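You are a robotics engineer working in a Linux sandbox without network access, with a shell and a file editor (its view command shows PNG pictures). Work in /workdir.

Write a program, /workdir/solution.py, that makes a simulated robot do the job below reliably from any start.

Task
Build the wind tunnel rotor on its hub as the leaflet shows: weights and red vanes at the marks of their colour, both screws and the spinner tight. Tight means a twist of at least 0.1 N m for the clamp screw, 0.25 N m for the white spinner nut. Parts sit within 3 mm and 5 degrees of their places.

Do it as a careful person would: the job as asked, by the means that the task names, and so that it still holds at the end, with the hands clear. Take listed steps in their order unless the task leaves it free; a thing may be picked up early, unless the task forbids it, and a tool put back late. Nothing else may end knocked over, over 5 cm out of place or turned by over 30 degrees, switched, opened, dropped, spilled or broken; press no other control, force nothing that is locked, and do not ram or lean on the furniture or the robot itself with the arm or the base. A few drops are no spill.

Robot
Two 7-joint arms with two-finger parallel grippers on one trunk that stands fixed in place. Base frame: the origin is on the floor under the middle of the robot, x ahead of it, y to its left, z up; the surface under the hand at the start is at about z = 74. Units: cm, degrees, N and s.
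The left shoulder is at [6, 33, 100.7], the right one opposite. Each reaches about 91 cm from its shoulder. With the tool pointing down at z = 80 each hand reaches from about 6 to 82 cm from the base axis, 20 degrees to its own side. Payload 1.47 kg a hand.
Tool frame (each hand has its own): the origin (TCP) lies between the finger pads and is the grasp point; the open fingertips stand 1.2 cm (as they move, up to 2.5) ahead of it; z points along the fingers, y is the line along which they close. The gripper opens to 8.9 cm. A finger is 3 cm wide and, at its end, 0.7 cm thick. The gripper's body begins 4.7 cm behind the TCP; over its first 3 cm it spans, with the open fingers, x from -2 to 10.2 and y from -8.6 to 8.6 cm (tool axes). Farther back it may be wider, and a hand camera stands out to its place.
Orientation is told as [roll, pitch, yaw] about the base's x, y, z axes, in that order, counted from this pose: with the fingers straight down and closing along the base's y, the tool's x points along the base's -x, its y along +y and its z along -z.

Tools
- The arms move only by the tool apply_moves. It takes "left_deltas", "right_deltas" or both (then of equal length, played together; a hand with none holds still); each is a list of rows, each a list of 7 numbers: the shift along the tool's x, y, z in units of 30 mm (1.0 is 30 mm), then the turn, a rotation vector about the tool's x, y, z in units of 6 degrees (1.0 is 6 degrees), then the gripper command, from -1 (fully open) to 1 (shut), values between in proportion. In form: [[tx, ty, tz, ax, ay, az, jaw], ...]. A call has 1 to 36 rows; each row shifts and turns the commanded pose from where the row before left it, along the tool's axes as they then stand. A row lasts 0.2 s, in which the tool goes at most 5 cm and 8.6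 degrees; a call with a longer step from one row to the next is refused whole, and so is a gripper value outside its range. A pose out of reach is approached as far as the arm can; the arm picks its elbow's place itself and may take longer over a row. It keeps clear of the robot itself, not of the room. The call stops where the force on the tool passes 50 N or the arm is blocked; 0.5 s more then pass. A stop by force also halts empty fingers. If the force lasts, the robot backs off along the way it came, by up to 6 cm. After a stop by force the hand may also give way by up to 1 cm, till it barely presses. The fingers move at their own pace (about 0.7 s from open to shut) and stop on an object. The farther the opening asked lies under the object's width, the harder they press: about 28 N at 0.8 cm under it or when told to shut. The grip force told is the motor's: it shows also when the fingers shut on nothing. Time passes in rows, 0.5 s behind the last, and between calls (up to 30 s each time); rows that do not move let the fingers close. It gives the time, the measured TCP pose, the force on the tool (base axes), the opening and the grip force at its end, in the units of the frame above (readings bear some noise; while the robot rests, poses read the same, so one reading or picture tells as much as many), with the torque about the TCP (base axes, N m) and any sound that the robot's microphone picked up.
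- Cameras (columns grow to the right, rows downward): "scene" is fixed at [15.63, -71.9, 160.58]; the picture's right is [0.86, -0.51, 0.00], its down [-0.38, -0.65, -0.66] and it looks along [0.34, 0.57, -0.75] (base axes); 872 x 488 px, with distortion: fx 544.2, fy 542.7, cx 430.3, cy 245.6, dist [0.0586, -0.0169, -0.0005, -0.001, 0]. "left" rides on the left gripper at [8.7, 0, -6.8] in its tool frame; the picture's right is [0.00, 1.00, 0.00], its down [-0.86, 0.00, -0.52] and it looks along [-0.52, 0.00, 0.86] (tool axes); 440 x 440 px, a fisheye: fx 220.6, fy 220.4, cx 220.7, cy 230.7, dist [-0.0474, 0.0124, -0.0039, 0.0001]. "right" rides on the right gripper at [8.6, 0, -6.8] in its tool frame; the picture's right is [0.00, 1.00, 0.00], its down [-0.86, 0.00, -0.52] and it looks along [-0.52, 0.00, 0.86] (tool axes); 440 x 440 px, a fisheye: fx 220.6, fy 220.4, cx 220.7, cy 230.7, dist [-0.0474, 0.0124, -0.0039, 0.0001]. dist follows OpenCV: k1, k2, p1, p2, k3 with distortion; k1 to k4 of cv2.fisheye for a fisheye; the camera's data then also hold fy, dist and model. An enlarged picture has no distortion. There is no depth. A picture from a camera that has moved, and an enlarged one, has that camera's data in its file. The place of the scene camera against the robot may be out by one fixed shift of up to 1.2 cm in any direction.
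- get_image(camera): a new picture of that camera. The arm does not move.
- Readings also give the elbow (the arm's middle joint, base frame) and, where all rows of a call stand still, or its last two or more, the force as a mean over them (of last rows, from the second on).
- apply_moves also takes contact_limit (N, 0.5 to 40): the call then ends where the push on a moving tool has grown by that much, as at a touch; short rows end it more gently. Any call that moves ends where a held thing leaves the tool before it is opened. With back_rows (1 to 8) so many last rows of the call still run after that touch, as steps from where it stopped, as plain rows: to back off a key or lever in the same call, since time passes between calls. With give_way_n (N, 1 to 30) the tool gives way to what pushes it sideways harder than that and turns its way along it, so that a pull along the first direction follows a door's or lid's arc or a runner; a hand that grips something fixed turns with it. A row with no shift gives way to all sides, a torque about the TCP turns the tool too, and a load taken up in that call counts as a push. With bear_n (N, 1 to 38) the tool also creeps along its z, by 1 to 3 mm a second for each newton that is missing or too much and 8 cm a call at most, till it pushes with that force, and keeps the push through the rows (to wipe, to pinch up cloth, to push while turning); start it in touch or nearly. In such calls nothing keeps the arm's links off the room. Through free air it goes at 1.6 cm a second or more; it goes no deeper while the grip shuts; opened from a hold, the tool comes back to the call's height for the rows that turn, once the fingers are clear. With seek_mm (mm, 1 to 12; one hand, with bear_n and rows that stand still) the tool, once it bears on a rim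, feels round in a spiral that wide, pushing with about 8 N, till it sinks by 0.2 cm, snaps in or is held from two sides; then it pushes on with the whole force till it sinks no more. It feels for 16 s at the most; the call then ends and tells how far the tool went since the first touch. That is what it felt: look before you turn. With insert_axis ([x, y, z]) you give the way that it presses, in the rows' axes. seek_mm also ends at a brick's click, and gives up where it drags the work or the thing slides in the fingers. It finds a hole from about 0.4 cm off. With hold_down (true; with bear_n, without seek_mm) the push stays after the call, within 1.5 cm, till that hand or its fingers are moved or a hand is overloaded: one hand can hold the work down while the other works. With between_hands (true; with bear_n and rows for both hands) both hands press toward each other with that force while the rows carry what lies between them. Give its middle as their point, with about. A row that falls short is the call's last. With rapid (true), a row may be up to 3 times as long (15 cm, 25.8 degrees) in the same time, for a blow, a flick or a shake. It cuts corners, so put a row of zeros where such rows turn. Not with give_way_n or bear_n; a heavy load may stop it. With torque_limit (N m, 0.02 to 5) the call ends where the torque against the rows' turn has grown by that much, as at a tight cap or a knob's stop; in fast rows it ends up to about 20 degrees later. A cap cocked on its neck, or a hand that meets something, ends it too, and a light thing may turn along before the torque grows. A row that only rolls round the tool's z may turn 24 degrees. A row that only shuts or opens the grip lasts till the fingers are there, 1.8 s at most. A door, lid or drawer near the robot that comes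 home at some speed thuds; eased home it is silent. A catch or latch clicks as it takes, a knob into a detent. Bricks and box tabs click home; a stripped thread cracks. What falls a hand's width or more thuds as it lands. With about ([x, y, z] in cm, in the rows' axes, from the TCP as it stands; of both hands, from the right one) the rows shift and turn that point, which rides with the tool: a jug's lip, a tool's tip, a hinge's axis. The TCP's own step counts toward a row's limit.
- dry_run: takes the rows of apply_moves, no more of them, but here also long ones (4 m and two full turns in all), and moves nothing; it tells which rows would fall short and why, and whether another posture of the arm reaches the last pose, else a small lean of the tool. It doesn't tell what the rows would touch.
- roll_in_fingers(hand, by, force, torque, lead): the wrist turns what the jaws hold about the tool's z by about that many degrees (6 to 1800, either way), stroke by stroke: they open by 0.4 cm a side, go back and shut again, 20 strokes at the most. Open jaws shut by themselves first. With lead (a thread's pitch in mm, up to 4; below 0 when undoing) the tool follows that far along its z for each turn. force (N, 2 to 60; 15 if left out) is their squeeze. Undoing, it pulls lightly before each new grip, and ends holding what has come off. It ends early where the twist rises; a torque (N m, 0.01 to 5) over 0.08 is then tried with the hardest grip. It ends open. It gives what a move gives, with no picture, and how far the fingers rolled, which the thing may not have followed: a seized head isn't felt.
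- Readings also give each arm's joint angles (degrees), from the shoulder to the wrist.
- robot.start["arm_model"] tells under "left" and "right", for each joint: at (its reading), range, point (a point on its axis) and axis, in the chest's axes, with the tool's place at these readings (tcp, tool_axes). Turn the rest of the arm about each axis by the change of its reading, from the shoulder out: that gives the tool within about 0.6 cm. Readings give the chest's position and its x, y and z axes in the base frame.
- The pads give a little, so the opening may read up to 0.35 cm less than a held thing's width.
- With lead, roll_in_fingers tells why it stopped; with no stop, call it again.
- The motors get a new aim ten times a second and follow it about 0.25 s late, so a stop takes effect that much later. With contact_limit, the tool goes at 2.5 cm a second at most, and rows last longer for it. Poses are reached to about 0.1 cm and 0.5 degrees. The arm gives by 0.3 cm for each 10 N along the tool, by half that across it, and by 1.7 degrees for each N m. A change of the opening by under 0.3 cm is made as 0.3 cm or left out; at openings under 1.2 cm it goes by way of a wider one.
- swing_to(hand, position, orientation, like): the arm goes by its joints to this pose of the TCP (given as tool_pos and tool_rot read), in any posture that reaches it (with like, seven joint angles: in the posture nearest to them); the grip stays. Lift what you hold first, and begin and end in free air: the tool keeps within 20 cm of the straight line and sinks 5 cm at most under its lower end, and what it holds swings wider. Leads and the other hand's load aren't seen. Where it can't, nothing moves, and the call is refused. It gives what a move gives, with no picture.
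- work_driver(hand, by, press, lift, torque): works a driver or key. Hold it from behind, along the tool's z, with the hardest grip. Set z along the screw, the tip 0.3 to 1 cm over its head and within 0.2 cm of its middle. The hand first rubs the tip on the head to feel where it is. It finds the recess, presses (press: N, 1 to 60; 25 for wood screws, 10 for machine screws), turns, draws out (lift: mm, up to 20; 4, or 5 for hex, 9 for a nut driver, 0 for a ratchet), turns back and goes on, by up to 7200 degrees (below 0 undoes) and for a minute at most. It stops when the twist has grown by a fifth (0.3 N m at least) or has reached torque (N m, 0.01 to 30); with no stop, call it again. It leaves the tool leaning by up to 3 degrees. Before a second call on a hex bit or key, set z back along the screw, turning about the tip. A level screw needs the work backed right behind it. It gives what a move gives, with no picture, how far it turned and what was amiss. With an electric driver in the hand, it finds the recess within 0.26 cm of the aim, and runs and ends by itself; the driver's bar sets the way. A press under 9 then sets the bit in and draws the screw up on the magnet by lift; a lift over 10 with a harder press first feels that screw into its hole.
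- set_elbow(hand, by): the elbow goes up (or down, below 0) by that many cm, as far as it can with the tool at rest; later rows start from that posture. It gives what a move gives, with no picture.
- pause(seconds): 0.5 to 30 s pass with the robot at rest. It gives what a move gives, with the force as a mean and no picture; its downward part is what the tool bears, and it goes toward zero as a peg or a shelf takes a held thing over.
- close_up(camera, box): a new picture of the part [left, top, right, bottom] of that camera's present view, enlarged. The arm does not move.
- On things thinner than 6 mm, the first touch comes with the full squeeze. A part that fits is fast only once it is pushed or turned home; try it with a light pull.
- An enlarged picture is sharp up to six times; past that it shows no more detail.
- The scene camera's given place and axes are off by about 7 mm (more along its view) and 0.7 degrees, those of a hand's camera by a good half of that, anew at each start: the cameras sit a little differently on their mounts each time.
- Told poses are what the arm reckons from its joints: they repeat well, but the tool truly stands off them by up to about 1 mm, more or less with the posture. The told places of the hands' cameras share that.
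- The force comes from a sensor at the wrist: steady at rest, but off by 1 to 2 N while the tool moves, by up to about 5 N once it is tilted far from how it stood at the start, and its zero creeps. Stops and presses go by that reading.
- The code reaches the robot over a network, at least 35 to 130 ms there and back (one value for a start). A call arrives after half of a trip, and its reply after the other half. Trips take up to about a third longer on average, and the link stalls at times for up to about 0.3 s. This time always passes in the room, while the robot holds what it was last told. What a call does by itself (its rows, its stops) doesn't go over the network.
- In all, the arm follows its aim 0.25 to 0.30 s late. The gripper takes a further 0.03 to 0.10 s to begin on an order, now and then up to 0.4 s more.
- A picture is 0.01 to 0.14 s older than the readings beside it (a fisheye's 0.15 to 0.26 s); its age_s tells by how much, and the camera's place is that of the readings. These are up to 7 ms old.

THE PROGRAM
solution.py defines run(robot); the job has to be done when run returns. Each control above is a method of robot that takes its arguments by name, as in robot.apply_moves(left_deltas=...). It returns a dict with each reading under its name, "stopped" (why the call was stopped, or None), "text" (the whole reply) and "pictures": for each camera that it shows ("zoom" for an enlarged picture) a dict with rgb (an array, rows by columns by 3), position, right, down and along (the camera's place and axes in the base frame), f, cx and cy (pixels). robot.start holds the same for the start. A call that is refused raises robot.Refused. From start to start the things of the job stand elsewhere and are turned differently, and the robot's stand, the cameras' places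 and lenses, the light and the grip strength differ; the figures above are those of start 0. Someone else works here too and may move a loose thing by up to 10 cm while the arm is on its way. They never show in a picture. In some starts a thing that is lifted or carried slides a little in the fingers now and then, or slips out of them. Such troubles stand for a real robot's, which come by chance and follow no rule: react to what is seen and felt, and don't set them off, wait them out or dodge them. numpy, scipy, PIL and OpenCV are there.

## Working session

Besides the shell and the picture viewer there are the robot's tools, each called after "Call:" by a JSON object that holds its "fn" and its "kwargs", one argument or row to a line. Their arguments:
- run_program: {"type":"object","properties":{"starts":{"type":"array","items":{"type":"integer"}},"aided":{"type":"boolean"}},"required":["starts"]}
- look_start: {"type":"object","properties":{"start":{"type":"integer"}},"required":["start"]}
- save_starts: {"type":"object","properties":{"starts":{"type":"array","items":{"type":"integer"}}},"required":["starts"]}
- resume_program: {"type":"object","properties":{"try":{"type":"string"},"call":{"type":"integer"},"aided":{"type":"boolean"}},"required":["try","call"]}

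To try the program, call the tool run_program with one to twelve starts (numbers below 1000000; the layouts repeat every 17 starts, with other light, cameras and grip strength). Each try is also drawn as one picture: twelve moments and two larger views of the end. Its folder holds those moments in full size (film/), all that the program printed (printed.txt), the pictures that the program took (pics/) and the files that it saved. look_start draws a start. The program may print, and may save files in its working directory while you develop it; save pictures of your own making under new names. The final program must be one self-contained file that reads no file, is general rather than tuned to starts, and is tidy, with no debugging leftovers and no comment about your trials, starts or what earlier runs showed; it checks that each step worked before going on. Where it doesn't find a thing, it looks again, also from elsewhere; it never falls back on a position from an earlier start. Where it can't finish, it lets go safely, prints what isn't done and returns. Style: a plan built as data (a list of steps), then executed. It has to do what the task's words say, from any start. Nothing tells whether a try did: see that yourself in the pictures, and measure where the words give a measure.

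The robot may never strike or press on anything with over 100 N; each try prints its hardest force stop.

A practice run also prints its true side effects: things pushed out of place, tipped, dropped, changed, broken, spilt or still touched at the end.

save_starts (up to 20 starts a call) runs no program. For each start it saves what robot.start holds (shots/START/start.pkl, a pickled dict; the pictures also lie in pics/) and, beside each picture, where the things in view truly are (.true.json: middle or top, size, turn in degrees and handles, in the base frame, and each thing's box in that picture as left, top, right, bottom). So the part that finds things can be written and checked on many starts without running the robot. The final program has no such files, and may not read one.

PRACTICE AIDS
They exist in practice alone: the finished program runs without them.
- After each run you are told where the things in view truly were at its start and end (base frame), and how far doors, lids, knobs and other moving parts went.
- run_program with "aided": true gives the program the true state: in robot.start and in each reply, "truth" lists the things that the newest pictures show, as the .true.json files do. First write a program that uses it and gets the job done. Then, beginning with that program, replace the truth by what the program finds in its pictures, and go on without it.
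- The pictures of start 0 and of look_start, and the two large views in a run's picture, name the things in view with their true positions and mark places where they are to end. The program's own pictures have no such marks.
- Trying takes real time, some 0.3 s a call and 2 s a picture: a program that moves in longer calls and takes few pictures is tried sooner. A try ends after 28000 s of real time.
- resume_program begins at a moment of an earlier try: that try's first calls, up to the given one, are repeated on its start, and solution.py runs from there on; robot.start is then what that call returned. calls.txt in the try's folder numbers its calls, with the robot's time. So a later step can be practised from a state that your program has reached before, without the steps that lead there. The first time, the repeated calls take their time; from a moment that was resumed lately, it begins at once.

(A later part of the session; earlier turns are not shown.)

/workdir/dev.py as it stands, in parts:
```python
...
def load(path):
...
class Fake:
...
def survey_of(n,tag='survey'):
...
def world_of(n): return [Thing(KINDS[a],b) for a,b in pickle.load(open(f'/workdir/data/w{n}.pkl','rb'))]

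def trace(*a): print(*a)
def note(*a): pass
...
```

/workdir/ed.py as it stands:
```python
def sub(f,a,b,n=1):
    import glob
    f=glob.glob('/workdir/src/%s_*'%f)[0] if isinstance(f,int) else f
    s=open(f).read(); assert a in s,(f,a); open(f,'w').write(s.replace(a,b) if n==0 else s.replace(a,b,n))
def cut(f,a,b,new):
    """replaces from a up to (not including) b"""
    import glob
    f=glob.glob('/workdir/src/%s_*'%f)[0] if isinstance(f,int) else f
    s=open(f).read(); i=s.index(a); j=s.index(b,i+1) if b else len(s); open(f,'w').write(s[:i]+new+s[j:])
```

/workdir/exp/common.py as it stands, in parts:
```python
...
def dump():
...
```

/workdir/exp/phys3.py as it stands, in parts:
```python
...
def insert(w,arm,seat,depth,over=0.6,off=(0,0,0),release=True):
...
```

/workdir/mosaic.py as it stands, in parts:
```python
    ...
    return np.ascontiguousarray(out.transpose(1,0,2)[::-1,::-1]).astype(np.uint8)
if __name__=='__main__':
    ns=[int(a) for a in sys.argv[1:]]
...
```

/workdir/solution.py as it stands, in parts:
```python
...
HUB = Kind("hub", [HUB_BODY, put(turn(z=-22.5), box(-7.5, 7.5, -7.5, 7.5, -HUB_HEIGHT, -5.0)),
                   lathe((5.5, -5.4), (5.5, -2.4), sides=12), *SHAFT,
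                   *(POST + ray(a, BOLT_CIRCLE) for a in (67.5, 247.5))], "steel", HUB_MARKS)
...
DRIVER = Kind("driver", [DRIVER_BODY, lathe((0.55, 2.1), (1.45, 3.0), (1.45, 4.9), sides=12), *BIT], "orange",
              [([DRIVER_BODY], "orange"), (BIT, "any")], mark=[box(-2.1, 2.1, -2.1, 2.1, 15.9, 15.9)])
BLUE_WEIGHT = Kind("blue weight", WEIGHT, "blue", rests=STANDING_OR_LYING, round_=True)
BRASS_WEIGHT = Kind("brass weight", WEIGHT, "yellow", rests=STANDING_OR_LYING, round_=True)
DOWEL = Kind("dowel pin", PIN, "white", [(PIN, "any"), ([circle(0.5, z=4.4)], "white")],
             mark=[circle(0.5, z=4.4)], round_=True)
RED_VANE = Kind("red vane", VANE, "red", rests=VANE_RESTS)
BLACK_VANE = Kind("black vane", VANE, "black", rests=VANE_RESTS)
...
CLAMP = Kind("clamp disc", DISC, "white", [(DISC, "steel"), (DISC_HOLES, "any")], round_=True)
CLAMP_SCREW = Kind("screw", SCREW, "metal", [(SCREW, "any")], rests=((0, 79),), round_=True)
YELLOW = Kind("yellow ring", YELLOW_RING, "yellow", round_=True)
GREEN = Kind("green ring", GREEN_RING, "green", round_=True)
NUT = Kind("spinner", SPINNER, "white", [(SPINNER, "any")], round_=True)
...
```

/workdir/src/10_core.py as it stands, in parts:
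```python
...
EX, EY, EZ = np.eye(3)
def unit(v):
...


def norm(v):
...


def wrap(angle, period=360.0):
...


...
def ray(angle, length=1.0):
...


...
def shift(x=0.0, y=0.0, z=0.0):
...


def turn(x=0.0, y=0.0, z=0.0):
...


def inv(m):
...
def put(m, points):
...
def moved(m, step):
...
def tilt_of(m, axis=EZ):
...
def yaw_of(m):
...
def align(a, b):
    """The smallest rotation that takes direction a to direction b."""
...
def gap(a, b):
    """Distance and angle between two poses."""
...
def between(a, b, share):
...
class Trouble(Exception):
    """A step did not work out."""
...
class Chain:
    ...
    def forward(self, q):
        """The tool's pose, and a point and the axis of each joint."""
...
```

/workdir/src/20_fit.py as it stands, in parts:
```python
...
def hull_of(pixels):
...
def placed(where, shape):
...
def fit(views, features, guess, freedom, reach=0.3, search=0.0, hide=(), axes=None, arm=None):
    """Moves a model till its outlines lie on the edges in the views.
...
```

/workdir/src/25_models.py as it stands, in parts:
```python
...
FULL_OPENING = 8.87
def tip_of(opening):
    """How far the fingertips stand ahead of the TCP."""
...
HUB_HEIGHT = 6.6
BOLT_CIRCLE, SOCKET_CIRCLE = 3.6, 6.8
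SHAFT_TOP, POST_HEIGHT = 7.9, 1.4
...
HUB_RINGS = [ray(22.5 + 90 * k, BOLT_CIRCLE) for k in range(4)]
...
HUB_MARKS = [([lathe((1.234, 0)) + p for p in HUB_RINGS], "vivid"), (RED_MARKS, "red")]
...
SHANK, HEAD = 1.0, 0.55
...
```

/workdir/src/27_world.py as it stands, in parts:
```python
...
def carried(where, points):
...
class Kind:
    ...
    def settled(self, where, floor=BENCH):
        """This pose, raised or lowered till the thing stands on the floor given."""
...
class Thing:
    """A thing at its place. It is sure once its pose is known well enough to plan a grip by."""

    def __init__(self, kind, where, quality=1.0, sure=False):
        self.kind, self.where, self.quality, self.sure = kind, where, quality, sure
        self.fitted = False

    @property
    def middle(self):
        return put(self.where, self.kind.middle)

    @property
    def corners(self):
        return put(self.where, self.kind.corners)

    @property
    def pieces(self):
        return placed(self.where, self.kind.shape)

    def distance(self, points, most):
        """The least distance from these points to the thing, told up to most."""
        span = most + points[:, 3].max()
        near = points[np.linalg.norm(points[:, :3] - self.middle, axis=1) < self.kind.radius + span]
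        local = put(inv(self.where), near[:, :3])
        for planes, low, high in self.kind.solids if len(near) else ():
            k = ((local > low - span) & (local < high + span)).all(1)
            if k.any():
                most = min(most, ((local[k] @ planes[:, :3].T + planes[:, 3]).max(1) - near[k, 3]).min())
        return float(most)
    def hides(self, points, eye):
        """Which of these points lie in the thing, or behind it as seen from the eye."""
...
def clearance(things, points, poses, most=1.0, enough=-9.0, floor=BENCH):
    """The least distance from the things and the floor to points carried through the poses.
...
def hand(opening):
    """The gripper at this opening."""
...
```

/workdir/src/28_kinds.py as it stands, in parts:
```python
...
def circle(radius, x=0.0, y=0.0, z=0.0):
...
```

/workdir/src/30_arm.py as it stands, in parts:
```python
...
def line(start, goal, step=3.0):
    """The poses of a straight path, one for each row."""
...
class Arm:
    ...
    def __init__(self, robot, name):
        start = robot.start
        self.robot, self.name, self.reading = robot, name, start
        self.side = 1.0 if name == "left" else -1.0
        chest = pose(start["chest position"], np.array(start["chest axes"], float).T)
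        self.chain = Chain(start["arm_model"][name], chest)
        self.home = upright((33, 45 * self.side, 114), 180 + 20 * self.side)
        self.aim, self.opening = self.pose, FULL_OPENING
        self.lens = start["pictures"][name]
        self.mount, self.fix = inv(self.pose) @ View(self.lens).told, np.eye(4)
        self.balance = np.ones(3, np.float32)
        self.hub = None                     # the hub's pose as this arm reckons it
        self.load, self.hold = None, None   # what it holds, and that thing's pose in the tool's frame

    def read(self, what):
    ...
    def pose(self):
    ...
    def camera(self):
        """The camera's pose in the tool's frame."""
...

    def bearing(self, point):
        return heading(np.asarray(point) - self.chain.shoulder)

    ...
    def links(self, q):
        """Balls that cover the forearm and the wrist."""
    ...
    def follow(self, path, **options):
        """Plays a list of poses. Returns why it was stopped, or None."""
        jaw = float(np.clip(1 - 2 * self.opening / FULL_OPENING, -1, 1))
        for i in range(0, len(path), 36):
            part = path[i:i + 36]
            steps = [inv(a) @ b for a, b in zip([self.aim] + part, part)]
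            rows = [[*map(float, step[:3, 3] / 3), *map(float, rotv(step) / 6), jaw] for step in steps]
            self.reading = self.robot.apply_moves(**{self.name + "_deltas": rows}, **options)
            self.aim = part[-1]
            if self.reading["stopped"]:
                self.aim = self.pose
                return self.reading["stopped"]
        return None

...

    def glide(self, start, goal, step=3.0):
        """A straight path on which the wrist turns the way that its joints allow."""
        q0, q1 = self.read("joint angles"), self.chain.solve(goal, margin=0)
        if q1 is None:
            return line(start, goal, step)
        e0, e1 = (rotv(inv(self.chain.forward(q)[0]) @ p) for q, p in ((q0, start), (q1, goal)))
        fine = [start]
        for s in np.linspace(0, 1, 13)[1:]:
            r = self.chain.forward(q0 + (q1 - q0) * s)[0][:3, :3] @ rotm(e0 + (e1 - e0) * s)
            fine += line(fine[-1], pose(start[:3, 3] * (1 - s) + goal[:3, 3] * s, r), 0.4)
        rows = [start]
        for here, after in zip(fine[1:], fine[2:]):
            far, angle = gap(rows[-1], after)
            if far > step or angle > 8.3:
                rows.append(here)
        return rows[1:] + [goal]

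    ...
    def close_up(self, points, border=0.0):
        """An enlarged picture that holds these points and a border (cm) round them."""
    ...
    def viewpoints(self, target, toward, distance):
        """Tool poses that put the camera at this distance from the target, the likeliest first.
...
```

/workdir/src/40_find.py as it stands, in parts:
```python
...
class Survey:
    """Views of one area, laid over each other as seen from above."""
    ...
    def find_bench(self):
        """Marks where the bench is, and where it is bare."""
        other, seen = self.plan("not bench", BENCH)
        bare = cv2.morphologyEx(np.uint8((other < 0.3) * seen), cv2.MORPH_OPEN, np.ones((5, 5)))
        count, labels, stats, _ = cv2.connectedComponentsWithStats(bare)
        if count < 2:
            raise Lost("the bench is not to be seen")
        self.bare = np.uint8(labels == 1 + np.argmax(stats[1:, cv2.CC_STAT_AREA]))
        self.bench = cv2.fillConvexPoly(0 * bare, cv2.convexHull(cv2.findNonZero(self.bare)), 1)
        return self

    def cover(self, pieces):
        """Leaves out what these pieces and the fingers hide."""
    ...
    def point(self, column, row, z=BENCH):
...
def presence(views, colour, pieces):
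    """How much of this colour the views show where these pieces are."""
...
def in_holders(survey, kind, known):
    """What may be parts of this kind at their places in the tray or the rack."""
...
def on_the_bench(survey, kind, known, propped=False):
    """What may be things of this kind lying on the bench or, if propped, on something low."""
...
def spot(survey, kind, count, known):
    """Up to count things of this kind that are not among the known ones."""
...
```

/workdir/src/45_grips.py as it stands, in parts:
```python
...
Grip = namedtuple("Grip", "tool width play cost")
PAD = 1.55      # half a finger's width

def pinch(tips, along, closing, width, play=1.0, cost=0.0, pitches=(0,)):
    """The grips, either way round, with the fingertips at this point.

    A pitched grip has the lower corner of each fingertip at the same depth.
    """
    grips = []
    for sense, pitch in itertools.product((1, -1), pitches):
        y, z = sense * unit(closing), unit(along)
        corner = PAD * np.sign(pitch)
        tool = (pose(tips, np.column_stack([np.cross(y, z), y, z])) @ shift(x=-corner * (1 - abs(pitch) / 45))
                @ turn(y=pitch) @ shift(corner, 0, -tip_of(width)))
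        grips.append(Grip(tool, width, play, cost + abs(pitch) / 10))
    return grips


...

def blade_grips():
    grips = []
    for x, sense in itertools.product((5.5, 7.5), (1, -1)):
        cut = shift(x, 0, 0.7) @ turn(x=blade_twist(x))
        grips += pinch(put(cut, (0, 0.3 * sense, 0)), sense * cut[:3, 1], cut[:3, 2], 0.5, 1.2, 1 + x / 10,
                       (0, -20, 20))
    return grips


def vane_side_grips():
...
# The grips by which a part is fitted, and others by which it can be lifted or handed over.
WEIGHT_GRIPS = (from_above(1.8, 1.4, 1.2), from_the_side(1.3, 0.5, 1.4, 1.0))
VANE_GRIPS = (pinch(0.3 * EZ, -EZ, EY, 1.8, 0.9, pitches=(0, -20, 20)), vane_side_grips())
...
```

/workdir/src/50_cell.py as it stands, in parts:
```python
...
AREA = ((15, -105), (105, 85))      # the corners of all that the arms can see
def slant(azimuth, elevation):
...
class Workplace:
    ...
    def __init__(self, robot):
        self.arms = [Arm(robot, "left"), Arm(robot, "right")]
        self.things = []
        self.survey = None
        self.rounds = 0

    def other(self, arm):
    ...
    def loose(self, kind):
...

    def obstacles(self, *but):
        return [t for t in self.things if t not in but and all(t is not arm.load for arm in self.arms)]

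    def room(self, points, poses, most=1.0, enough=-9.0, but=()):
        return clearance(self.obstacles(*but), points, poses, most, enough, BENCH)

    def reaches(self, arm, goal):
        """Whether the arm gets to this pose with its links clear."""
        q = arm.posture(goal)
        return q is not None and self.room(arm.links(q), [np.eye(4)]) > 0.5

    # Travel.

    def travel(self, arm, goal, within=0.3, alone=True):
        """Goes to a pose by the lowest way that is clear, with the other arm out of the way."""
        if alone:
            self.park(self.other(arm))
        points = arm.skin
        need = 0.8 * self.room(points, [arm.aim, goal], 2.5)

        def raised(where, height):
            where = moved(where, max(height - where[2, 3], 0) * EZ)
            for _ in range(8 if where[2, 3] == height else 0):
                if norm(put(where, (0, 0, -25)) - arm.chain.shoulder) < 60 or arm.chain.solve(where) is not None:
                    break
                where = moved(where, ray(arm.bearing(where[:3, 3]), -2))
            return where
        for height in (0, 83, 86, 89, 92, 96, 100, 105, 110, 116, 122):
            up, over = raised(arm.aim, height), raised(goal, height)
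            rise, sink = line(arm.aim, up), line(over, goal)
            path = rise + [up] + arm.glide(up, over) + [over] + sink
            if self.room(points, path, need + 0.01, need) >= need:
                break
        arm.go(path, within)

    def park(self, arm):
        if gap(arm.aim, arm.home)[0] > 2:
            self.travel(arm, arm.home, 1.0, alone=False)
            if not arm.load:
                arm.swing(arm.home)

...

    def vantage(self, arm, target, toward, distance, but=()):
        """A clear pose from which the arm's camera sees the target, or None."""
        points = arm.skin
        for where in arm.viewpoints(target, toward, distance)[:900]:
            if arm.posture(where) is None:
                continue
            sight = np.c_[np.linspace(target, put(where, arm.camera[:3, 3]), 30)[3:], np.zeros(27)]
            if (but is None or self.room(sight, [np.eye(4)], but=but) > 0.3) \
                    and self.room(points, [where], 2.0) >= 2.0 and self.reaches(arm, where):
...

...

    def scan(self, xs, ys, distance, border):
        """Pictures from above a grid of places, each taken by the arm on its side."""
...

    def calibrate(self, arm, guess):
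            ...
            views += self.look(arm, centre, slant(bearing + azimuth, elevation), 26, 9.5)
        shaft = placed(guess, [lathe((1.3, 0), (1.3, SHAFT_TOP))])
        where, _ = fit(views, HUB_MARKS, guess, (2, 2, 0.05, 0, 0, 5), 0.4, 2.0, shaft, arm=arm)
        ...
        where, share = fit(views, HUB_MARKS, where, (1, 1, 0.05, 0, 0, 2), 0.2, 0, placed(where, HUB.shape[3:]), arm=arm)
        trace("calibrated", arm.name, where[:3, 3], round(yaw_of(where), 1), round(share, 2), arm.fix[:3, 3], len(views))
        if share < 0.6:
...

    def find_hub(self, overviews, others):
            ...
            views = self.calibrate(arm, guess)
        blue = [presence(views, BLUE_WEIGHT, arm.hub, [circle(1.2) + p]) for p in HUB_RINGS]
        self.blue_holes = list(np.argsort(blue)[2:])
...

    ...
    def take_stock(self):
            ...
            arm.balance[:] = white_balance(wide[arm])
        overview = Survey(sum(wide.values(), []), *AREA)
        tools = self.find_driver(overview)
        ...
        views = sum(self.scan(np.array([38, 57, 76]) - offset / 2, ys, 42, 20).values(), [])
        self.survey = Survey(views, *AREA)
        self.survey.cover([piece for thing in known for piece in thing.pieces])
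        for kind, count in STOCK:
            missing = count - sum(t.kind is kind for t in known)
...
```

View /workdir/v/a.png

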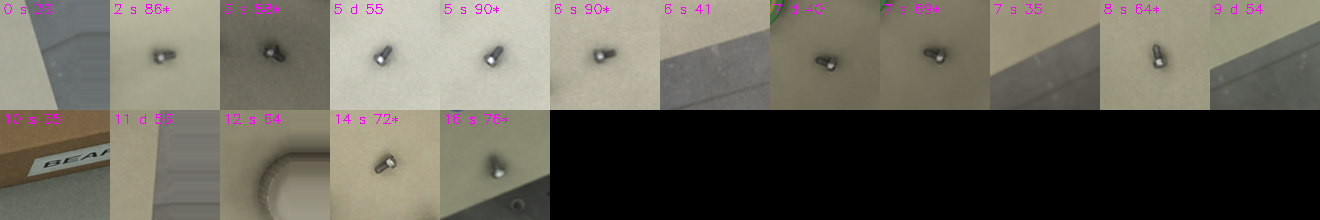

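```bash
cd /workdir && python3 - <<'E'
from ed import *
sub(40,'''        self.bench = cv2.fillConvexPoly(0 * bare, cv2.convexHull(cv2.findNonZero(self.bare)), 1)
''','''        top = cv2.fillConvexPoly(0 * bare, cv2.convexHull(cv2.findNonZero(self.bare)), 1)
        self.bench = cv2.erode(top, np.ones((7, 7)))
''')
# ---- arm
sub(30,'''        self.load, self.hold = None, None   # what it holds, and that thing's pose in the tool's frame
''','''        self.load, self.grip = None, None   # what it holds, and how
''')
cut(30,'''    @property
    def skin(self):''','''    def bearing(''','''    @property
    def skin(self):
        """Points on the hand and on its load, in the tool's frame."""
        points = hand(round(max(self.width, self.opening), 1)).skin
        return np.vstack([points, carried(inv(self.grip.tool), self.load.kind.skin)]) if self.load else points

    @property
    def bulk(self):
        """The hand, its load and the forearm, as things that the other arm has to avoid."""
        elbow, wrist = self.chain.forward(self.read("joint angles"))[1][[3, 5]]
        return [Thing(hand(round(self.width, 1)), self.pose), Thing(FOREARM, pose(elbow, align(EZ, wrist - elbow))),
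                *([self.load] if self.load else [])]

''')
cut(30,'''            self.aim = part[-1]
''','''    def glide(''','''            stopped = self.reading["stopped"]
            self.aim = self.pose if stopped else part[-1]
            self.keep_track()
            if stopped:
                return stopped
        return None

    def keep_track(self):
        """Notes where the load is now, or that it is gone."""
        if self.load:
            self.load.where = self.pose @ inv(self.grip.tool)
            if self.width < 0.4 * self.grip.width:
                thing, self.load = self.load, None
                thing.where, thing.sure = thing.kind.settled(thing.where), False
                raise Trouble(f"the {thing.kind.name} slipped out of the {self.name} hand")

    def call(self, control, **arguments):
        """Runs one of the robot's own routines with this hand. Returns its report."""
        self.reading = getattr(self.robot, control)(hand=self.name, **arguments)
        self.aim = self.pose
        self.keep_track()
        return self.reading["text"]

    def go(self, path, within=0.3):
        """Moves through free air, and corrects the end till it is within so many cm."""
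        goal, idle = path[-1], self.read("force")
        for _ in range(4):
            if self.follow(path + [goal]) or norm(self.read("force") - idle) > 10:
                self.relax()
                raise Trouble(f"the {self.name} arm met something on its way")
            far, angle = gap(self.pose, goal)
            self.aim = between(self.aim, self.pose, 1.0 if far > 0.2 or angle > 1 else 0.6)
            if far < within and angle < 0.4 + 4 * within:
                return
            path = line(self.aim, goal)
        if far > within + 0.3 or angle > 3:
            raise Trouble(f"the {self.name} arm fell {far:.1f} cm and {angle:.0f} degrees short")

    def move(self, goal, step=3.0, within=0.3):
        self.go(line(self.aim, goal, step), within)

    def feel(self, goal, force=4.0, step=0.3):
        """Moves toward the goal till it touches something. Returns how far short it ended."""
        way = unit(goal[:3, 3] - self.aim[:3, 3])
        self.follow(line(self.aim, goal, step) + [goal], contact_limit=force)
        return float((goal[:3, 3] - self.pose[:3, 3]) @ way)

    def relax(self):
        """Ends a push: a move that is stopped at once takes the arm's aim back to where it stands."""
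        self.follow([moved(self.aim, 0.4 * unit(self.read("force")))], contact_limit=1)
        self.aim = self.pose

    def push(self, height, force):
        """Presses straight down, giving way to the sides, till the tool is at this height or bears this force."""
        idle = self.read("force")[2]
        for _ in range(12):
            missing = force - (self.read("force")[2] - idle)
            if missing < 2 or self.pose[2, 3] < height:
                break
            self.follow(line(self.aim, moved(self.aim, -min(0.9, 0.2 + missing / 20) * EZ), 0.12), give_way_n=1.5)
        reached = self.pose[2, 3]
        self.relax()
        return reached

    def seek(self, radius):
        """Feels round for a hole under the load."""
        down = self.aim[:3, :3].T @ -EZ
        if not self.follow([self.aim] * 3, bear_n=8, seek_mm=10 * radius, insert_axis=down.tolist()):
            self.relax()

    def open(self, opening):
        self.opening = min(opening, FULL_OPENING)
        self.follow([self.aim] * 3)

''')
# ---- grips
cut(45,'def pinch(','def blade_grips','''def pinch(tips, along, closing, width, play=1.0, cost=0.0, pitches=(0,), senses=(1, -1)):
    """The grips, either way round, with the fingertips at this point.

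    A pitched grip has the lower corner of each fingertip at the same depth.
    """
    grips = []
    for sense, pitch in itertools.product(senses, pitches):
        y, z = sense * unit(closing), unit(along)
        corner = PAD * np.sign(pitch)
        tool = (pose(tips, np.column_stack([np.cross(y, z), y, z])) @ shift(x=-corner * (1 - abs(pitch) / 45))
                @ turn(y=pitch) @ shift(corner, 0, -tip_of(width)))
        grips.append(Grip(tool, width, play, cost + abs(pitch) / 10))
    return grips


def from_above(height, width, play, spins=(0,), pitches=(0, -20, 20, -40, 40)):
    return [grip for spin in spins for grip in pinch(height * EZ, -EZ, ray(spin), width, play, 0, pitches, (1,))]


def from_the_side(edge, beyond, width, roll=0):
    """Grips on a lying round part that leave it free above this edge."""
    side = shift(z=edge) @ turn(y=roll)
    return pinch(put(side, (beyond, 0, -PAD)), side[:3, 0], EY, width, 1.0)


''')
cut(45,'WEIGHT_GRIPS =',None,'''WEIGHT_GRIPS = (from_above(1.85, 1.4, 1.2), from_the_side(1.3, 0.5, 1.4))
VANE_GRIPS = (pinch(0.3 * EZ, -EZ, EY, 1.8, 0.9, 0, (0, -20, 20), (-1,))
              + pinch(0.3 * EZ, -EZ, EY, 1.8, 0.9, 0.7, (0, -20, 20), (1,)), vane_side_grips())
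GRIPS = {
    BLUE_WEIGHT: WEIGHT_GRIPS,
    BRASS_WEIGHT: WEIGHT_GRIPS,
    DOWEL: (from_above(3.1, 1.2, 1.2), from_the_side(2.5, 0.42, 1.2)),
    RED_VANE: VANE_GRIPS,
    BLACK_VANE: VANE_GRIPS,
    CLAMP: (from_above(0.65, 3.8, 1.2, range(0, 180, 30)), []),
    CLAMP_SCREW: (from_above(SHANK - 0.1, 1.08, 1.0), from_the_side(SHANK - 0.33, 0.2, 0.58, 15)),
    YELLOW: (from_above(0.35, 5.35, 1.4), []),
    GREEN: (from_above(0.3, 5.35, 1.4), []),
    NUT: (from_above(0.3, 5.35, 1.4), []),
    DRIVER: (from_above(16.4, 4.2, 1.8, (90,), (0,)) + from_above(17.2, 4.2, 1.8, (90,), (-20, 20, -35, 35)), []),
}
''')
# ---- cell
cut(50,'    def obstacles(','        def raised(','''    def obstacles(self, *but):
        """All that stands on the bench or is fitted, but for the things named."""
        return [t for t in self.things if t not in but and all(t is not arm.load for arm in self.arms)]

    def posture(self, arm, goal):
        """The arm's joint angles at this pose, if it gets there with its links clear."""
        q = arm.posture(goal)
        return q if q is not None and clearance(self.obstacles(), arm.links(q), [np.eye(4)]) > 0.5 else None

    # Travel.

    def travel(self, arm, goal, within=0.3):
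        """Goes to a pose, with the other arm out of the way unless it holds something."""
        if not self.other(arm).load:
            self.park(self.other(arm))
        self.cross(arm, goal, within)

    def cross(self, arm, goal, within):
        """Goes to a pose by the lowest way that is clear."""
        points, things = arm.skin, self.obstacles() + self.other(arm).bulk
        need = 0.8 * clearance(things, points, [arm.aim, goal], 2.5) - 0.05

''')
sub(50,'self.room(points, path, need + 0.01, need) >= need','clearance(things, points, path, need + 0.01, need) >= need')
sub(50,'self.travel(arm, arm.home, 1.0, alone=False)','self.cross(arm, arm.home, 1.0)')
cut(50,'    def vantage(','    def scan(','''    def vantage(self, arm, target, toward, distance, screens):
        """A clear pose from which the arm's camera sees the target past the screens, or None."""
        other = self.other(arm)
        points, things = arm.skin, self.obstacles() + (other.bulk if other.load else [])
        for where in arm.viewpoints(target, toward, distance)[:900]:
            eye = put(where, arm.camera[:3, 3])
            if not any(thing.hides(target[None], eye) for thing in screens) \\
                    and clearance(things, points, [where], 2.5, 2.5) >= 2.5 and self.posture(arm, where) is not None:
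                return where
        return None

    def look(self, arm, target, toward, distance, border, screens=()):
        """Goes and takes a picture; the list is empty if there is no place to take it from."""
        arm.opening = arm.opening if arm.load else FULL_OPENING
        where = self.vantage(arm, np.asarray(target, float), toward, distance, screens)
        if where is None:
            return []
        self.travel(arm, where, 0.5)
        arm.follow([arm.aim])
        return [arm.close_up(target, border)]

    def look_round(self, place, distance, border):
        """Pictures of a place from above and from two sides, by the nearer arm."""
        arm = min(self.arms, key=lambda a: norm(place - a.chain.shoulder) + 100 * bool(a.load))
        return [view for aside, elevation in ((-90, 58), (0, 90), (90, 58)) for view in
                self.look(arm, place, slant(arm.bearing(place) + aside, elevation), distance, border, self.obstacles())]

''')
cut(50,'        shaft = placed(guess','        trace("calibrated"','''        where, _ = fit(views, HUB_MARKS, guess, (2, 2, 0.05, 0, 0, 5), 0.4, 2.0, arm=arm)
        where[2, 3] = guess[2, 3]
        where, share = fit(views, HUB_MARKS, where, (1, 1, 0.05, 0, 0, 2), 0.2, 0,
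                           [Thing(HUB, moved(where, -0.3 * EZ))], arm=arm)
''')
sub(50,'presence(views, BLUE_WEIGHT, arm.hub, [circle(1.2) + p])','presence(views, "blue", placed(arm.hub, [circle(1.2) + p]))')
sub(50,'''        self.rounds = 0
''','''        self.blue_holes = []
        self.rounds = 0
''')
sub(50,'overview = Survey(sum(wide.values(), []), *AREA)','overview = Survey(sum(wide.values(), []), *AREA).find_bench()')
sub(50,'''        self.survey = Survey(views, *AREA)
        self.survey.cover([piece for thing in known for piece in thing.pieces])
''','''        self.survey = Survey(views, *AREA, known).find_bench()
''')
s=open('src/50_cell.py').read()
s+='''
    def examine(self, kind, place):
        """Looks closely at a place. Returns the thing of this kind that is there, if any."""
        views = self.look_round(place, 15 + 1.7 * kind.radius, kind.radius + 2.5)
        if len(views) < 2:
            return None
        half, known = kind.radius + 6, self.obstacles()
        survey = Survey(views, place[:2] - half, place[:2] + half, [t for t in known if t.kind in GRIPS])
        maybe = in_holders(survey, kind, known) + on_the_bench(survey, kind, known)
        if max([t.quality for t in maybe], default=0) < 0.75:
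            for thing in on_the_bench(survey, kind, known, propped=True):
                thing.quality -= 0.08
                maybe.append(thing)
        best = max(maybe, key=lambda t: t.quality, default=None)
        trace("examined", kind.name, place, *((best.middle - place, tilt_of(best.where), best.quality) if best else ()))
        note(views, kind, best.where) if best else None
        return Thing(kind, best.where, best.quality, True) if best and best.quality > 0.35 else None

    def make_sure(self, thing):
        """Finds a thing again, at its place or near it. Forgets it if it is not there."""
        self.things.remove(thing)
        kind, place = thing.kind, thing.middle
        found = self.examine(kind, place)
        if not found:
            views = self.look_round(place, 36, 18)
            nearby = spot(Survey(views, place[:2] - 22, place[:2] + 22, self.obstacles()), kind, 2,
                          self.obstacles()) if views else []
            found = next(filter(None, (self.examine(kind, t.middle) for t in nearby)), None)
        self.things += [found] if found else []
        return found
'''
open('src/50_cell.py','w').write(s)
E
cat > src/55_routes.py <<'E'


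# ------------------------------------------------------------------ routes

HOVER = 7.5     # from how far back a hand looks at what it is about to take

# A stance is an arm with its grip on a thing that is at the pose where. A route takes a thing
# from one stance to another; if their arms differ, they meet with the thing at the pose meeting.
Stance = namedtuple("Stance", "cost arm grip where")
Route = namedtuple("Route", "start end meeting")


class Planner(Workplace):
    """Works out by which arms and grips a thing gets to its place."""

    def stance(self, arm, thing, where, grip, limit=np.inf):
        """The best of the like ways to hold a thing at this pose, if one costs less than the limit."""
        things, best = self.obstacles(thing), None
        points = hand(round(grip.width + grip.play, 1)).skin
        middle = put(where, thing.kind.middle)

        def awkwardness(same):
            tool = same @ grip.tool
            return grip.cost + tilt_of(tool, -EZ) / 40 + abs(wrap(yaw_of(tool) - arm.bearing(middle) - 180)) / 250
        for same in sorted((where @ like for like in thing.kind.alike), key=awkwardness):
            tool, cost = same @ grip.tool, awkwardness(same)
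            if cost >= limit or tilt_of(tool, -EZ) > 65:
                continue
            eye, top = put(tool, arm.camera[:3, 3]), put(tool, (0, 0, 1.5))
            cost += 1.5 * any(t.hides(top[None], eye)[0] or t.hides(top[None] + 4 * EZ, eye + 4 * EZ)[0] for t in things)
            room = clearance(things, points, [tool @ shift(z=-d) for d in (0.15, 1.5, 3, 5, HOVER)], 0.8, 0.2)
            cost += 3 * (0.8 - clearance(things, points, [tool @ shift(z=-d) for d in (0.7, 3)], 0.8))
            q = self.posture(arm, tool) if room >= 0.2 and cost < limit else None
            if q is not None and all(arm.posture(p) is not None for p in (tool @ shift(z=-HOVER), moved(tool, 8 * EZ))):
                cost += max(abs(q[6]) - 130, 0) / 30 + max(abs(q[3] - 90) - 60, 0) / 20
                if cost < limit:
                    best, limit = Stance(cost, arm, grip, same), cost
        return best

    def stances(self, thing, grips, seat=None):
        """All the ways to hold a thing where it is, or at a seat on the hub, the best first."""
        found = (self.stance(arm, thing, thing.where if seat is None else arm.hub @ seat, grip)
                 for arm in self.arms for grip in grips)
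        return sorted(filter(None, found), key=lambda s: s.cost)

    def can_lift(self, thing):
        """Whether there is any way to take this thing up."""
        fitted = [t for t in self.obstacles(thing) if t.fitted]
        return clearance(fitted, thing.kind.skin, [moved(thing.where, d * EZ) for d in range(3, 12)]) > 0.5 and any(
            self.stance(arm, thing, thing.where, grip) for grip in sum(GRIPS[thing.kind], []) for arm in self.arms)

    def route(self, thing, seat):
        """The best way to get a thing from where it lies to its seat, or None."""
        fitting, others = GRIPS[thing.kind]
        best, limit = None, np.inf
        for grip, arm in itertools.product(sorted(fitting, key=lambda g: g.cost), self.arms):
            start = self.stance(arm, thing, thing.where, grip, limit - grip.cost)
            end = start and self.stance(arm, thing, arm.hub @ seat, grip, limit - start.cost)
            if end and not (thing.kind in (NUT, DRIVER) and grip.cost):
                best, limit = Route(start, end, None), start.cost + end.cost
        if best:
            return best
        pairs = itertools.product(self.stances(thing, others), self.stances(thing, fitting, seat) if others else [])
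        for start, end in sorted(pairs, key=lambda pair: pair[0].cost + pair[1].cost):
            meeting = self.meeting(thing, start.arm, start.grip, end.grip) if start.arm is not end.arm else None
            if meeting is not None:
                return Route(start, end, meeting)
        return None

    def meeting(self, thing, giver, held, wanted):
        """Where the giver is to hold a thing for the other arm: the thing's pose for each of them, or None."""
        taker, things = self.other(giver), self.obstacles(thing)
        giving, taking = (hand(round(grip.width + grip.play, 1)).skin for grip in (held, wanted))
        shut = [Thing(hand(round(held.width, 1)), held.tool)]
        likes = [like for like in thing.kind.alike[:24:6] if clearance(
            shut, taking, [like @ wanted.tool @ shift(z=-d) for d in (0, 3, HOVER)], floor=-np.inf) > 0.1]
        likes.sort(key=lambda like: round(abs((like @ wanted.tool)[:3, 1] @ held.tool[:3, 1]), 1))
        for like, place in itertools.product(likes, self.free_places(thing, (44, 0), 4.0, 6)):
            a, b = held.tool[:3, 2], (like @ wanted.tool)[:3, 2]
            up, left = -unit(a + b), unit(b - a) * giver.side
            level = pose(r=np.array([np.cross(left, up), left, up]))
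            for height, lean, yaw in itertools.product((9, 13, 18, 24), (0, 20), (0, -25, 25)):
                where = pose(place + height * EZ) @ turn(z=yaw) @ turn(y=-lean) @ level
                ends = ((giver, giving, where @ held.tool), (taker, taking, where @ like @ wanted.tool))
                if clearance(things, thing.kind.skin, [where], 2.5) >= 2.5 and all(
                        clearance(things, points, [tool, tool @ shift(z=-HOVER)], 2.5, 2.5) >= 2.5
                        for _, points, tool in ends) and all(
                        self.posture(arm, tool @ shift(z=-d)) is not None for arm, _, tool in ends for d in (0, HOVER)):
                    return where, where @ like
        return None

    def free_places(self, thing, near, room, most, apart=8.0):
        """Places on the bare bench with so much room round them, those near this point first."""
        survey = self.survey
        bare = cv2.morphologyEx(survey.bare, cv2.MORPH_CLOSE, np.ones((45, 45))) & survey.bench
        for other in self.obstacles(thing):
            corners = (other.corners[:, :2] - survey.low) / survey.CELL
            cv2.fillConvexPoly(bare, np.round(corners[hull_of(corners)]).astype(np.int32), 0)
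        rows, columns = np.nonzero(cv2.distanceTransform(bare, cv2.DIST_L2, 5)[::4, ::4] * survey.CELL > room)
        places = []
        for place in sorted(map(survey.point, 4 * columns, 4 * rows), key=lambda p: norm(p[:2] - near)):
            if len(places) < most and all(norm(place - other) > apart for other in places):
                places.append(place)
        return places

    def lay_downs(self, thing, arm, grip, near):
        """The stances in which an arm with this grip can set a thing down, clear of where the blades will be."""
        kind, hub = thing.kind, arm.hub[:3, 3]
        rest = max(kind.rests, key=lambda r: r[2, :3] @ thing.where[2, :3])
        if kind.round and tilt_of(thing.where) > 45:
            rest = max((kind.rests[-1] @ like for like in kind.alike), key=lambda r: -(r @ grip.tool)[2, 2])
        for place in self.free_places(thing, near, kind.radius + 2.5, 40, 5.0):
            for yaw in (0,) if kind.round and tilt_of(rest) < 1 else range(0, 360, 45):
                where = turn(z=yaw) @ rest
                where = moved(where, (place - put(where, kind.middle)) * (1, 1, 0))
                if norm((place - hub)[:2]) > SWEEP + kind.radius + 2:
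                    yield from filter(None, [self.stance(arm, thing, where, grip)])

    def detour(self, thing, seat):
        """A way to move a thing to a place from which there is a route to its seat, or None."""
        for start in self.stances(thing, sum(GRIPS[thing.kind], []))[:4]:
            for end in itertools.islice(self.lay_downs(thing, start.arm, start.grip, (45, 0)), 40):
                was, thing.where = thing.where, end.where
                onward, thing.where = self.route(thing, seat), was
                if onward:
                    return Route(start, end, None)
        return None
E
python3 - <<'E'
import sys; sys.path.insert(0,'/workdir')
from ed import *
sub(25,'BOLT_CIRCLE, SOCKET_CIRCLE = 3.6, 6.8','BOLT_CIRCLE, SOCKET_CIRCLE, SWEEP = 3.6, 6.8, 16.6')
E
cat > /workdir/t11.py <<'E'
exec(open('dev.py').read())
def seats():
    S={BLUE_WEIGHT:[pose(p-1.6*EZ) for p in HUB_RINGS[:2]],BRASS_WEIGHT:[pose(p-1.6*EZ) for p in HUB_RINGS[2:]],DOWEL:[pose(ray(a,3.6)-1.6*EZ) for a in (-22.5,157.5)],
    RED_VANE:[turn(z=a)@shift(x=6.8) for a in (0,180)],BLACK_VANE:[turn(z=a)@shift(x=6.8) for a in (45,90,135,225,270,315)],CLAMP:[turn(z=67.5)@shift(z=1.4)],
    CLAMP_SCREW:[pose(ray(a,3.6)+1.22*EZ) for a in (67.5,247.5)],YELLOW:[shift(z=3.5)],GREEN:[shift(z=5.3)],NUT:[shift(z=6.6)]}
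    return S
def cell(n):
    w=Planner(Fake(n)); w.things=world_of(n); w.things[0].fitted=True
    for a in w.arms: a.hub=w.things[0].where
    import os
    f=f'data/b{n}.pkl'
    if not os.path.exists(f):
        S=Survey(survey_of(n),*AREA).find_bench(); pickle.dump((S.low,S.bare,S.bench),open(f,'wb'))
    w.survey=Survey.__new__(Survey); w.survey.low,w.survey.bare,w.survey.bench=pickle.load(open(f,'rb'))
    return w
def desc(r):
    s=r.start; return s.arm.name[0].upper()+('>' if r.meeting is not None else '')+('%.0f'%(s.cost+r.end.cost))+('t%.0f'%tilt_of(s.where@s.grip.tool,-EZ) if tilt_of(s.where@s.grip.tool,-EZ)>3 else '')+('w%.1f'%s.grip.width+str(r.meeting[0][:3,3].round().astype(int).tolist()).replace(' ','') if r.meeting is not None else '')
if __name__=='__main__':
  for n in map(int,sys.argv[1:]):
    w=cell(n); out=[]; T=time.time()
    for k,ss in seats().items():
        out.append(k.name[:3]+k.name.split()[-1][0]+':')
        for seat in ss:
            ts=sorted(w.loose(k),key=lambda t:norm(t.middle-w.things[0].middle))
            if not ts: out.append('none'); continue
            t=ts[0]; t0=time.time(); r=w.route(t,seat)
            if r: out.append(desc(r))
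            else:
                r=w.detour(t,seat); out.append('DET'+str(t.middle[:2].round())+desc(r)+str(r.end.where[:2,3].round()) if r else 'FAIL'+str(t.middle.round()))
            if time.time()-t0>6: out[-1]+='(%ds)'%(time.time()-t0)
            t.where=w.things[0].where@seat; t.fitted=True
    print(n,'%ds'%(time.time()-T),' '.join(out),flush=True)
E
cd /workdir; export OMP_NUM_THREADS=1 OPENBLAS_NUM_THREADS=1; (timeout 500 python3 t11.py 0 1 2 3 4 5 6 7 8 > v/o1 2>&1 &  timeout 500 python3 t11.py 9 10 11 12 13 14 15 16 > v/o2 2>&1; wait); cat v/o1 v/o2
```

```text
0 436s bluw: FAIL[39.  9. 76.](183s) R11t40 braw: R11t40 FAIL[32. 41. 75.](242s) dowp: L1 L0 redv: R>2t3w1.8[42,2,83] R>1t3w1.8[42,2,83] blav: FAIL[ 45. -27.  75.] R1 R1 R1 R1 R1 clad: L2 scrs: L2 R2 yelr: L2 grer: L2 spis: R2
9 250s bluw: FAIL[31.  6. 75.](239s) R11t40 braw: L11t40 R11t40 dowp: L0 R1 redv: R1 R4 blav: R1t18 L>1t3w1.8[40,0,83] R1 R1 R1 R2 clad: R2 scrs: L2 R2 yelr: L2 grer: L2 spis: R2
10 173s bluw: FAIL[34. 12. 75.](160s) R>6w1.4[44,1,87] braw: L11t40 R11t40 dowp: R0 L0 redv: R1 R5 blav: R>1t3w1.8[44,1,87] R1 R1 R1 R2 R>2t3w1.8[40,0,87] clad: R2 scrs: L2 R2 yelr: L2 grer: L2 spis: FAIL[ 37. -10.  77.]
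```

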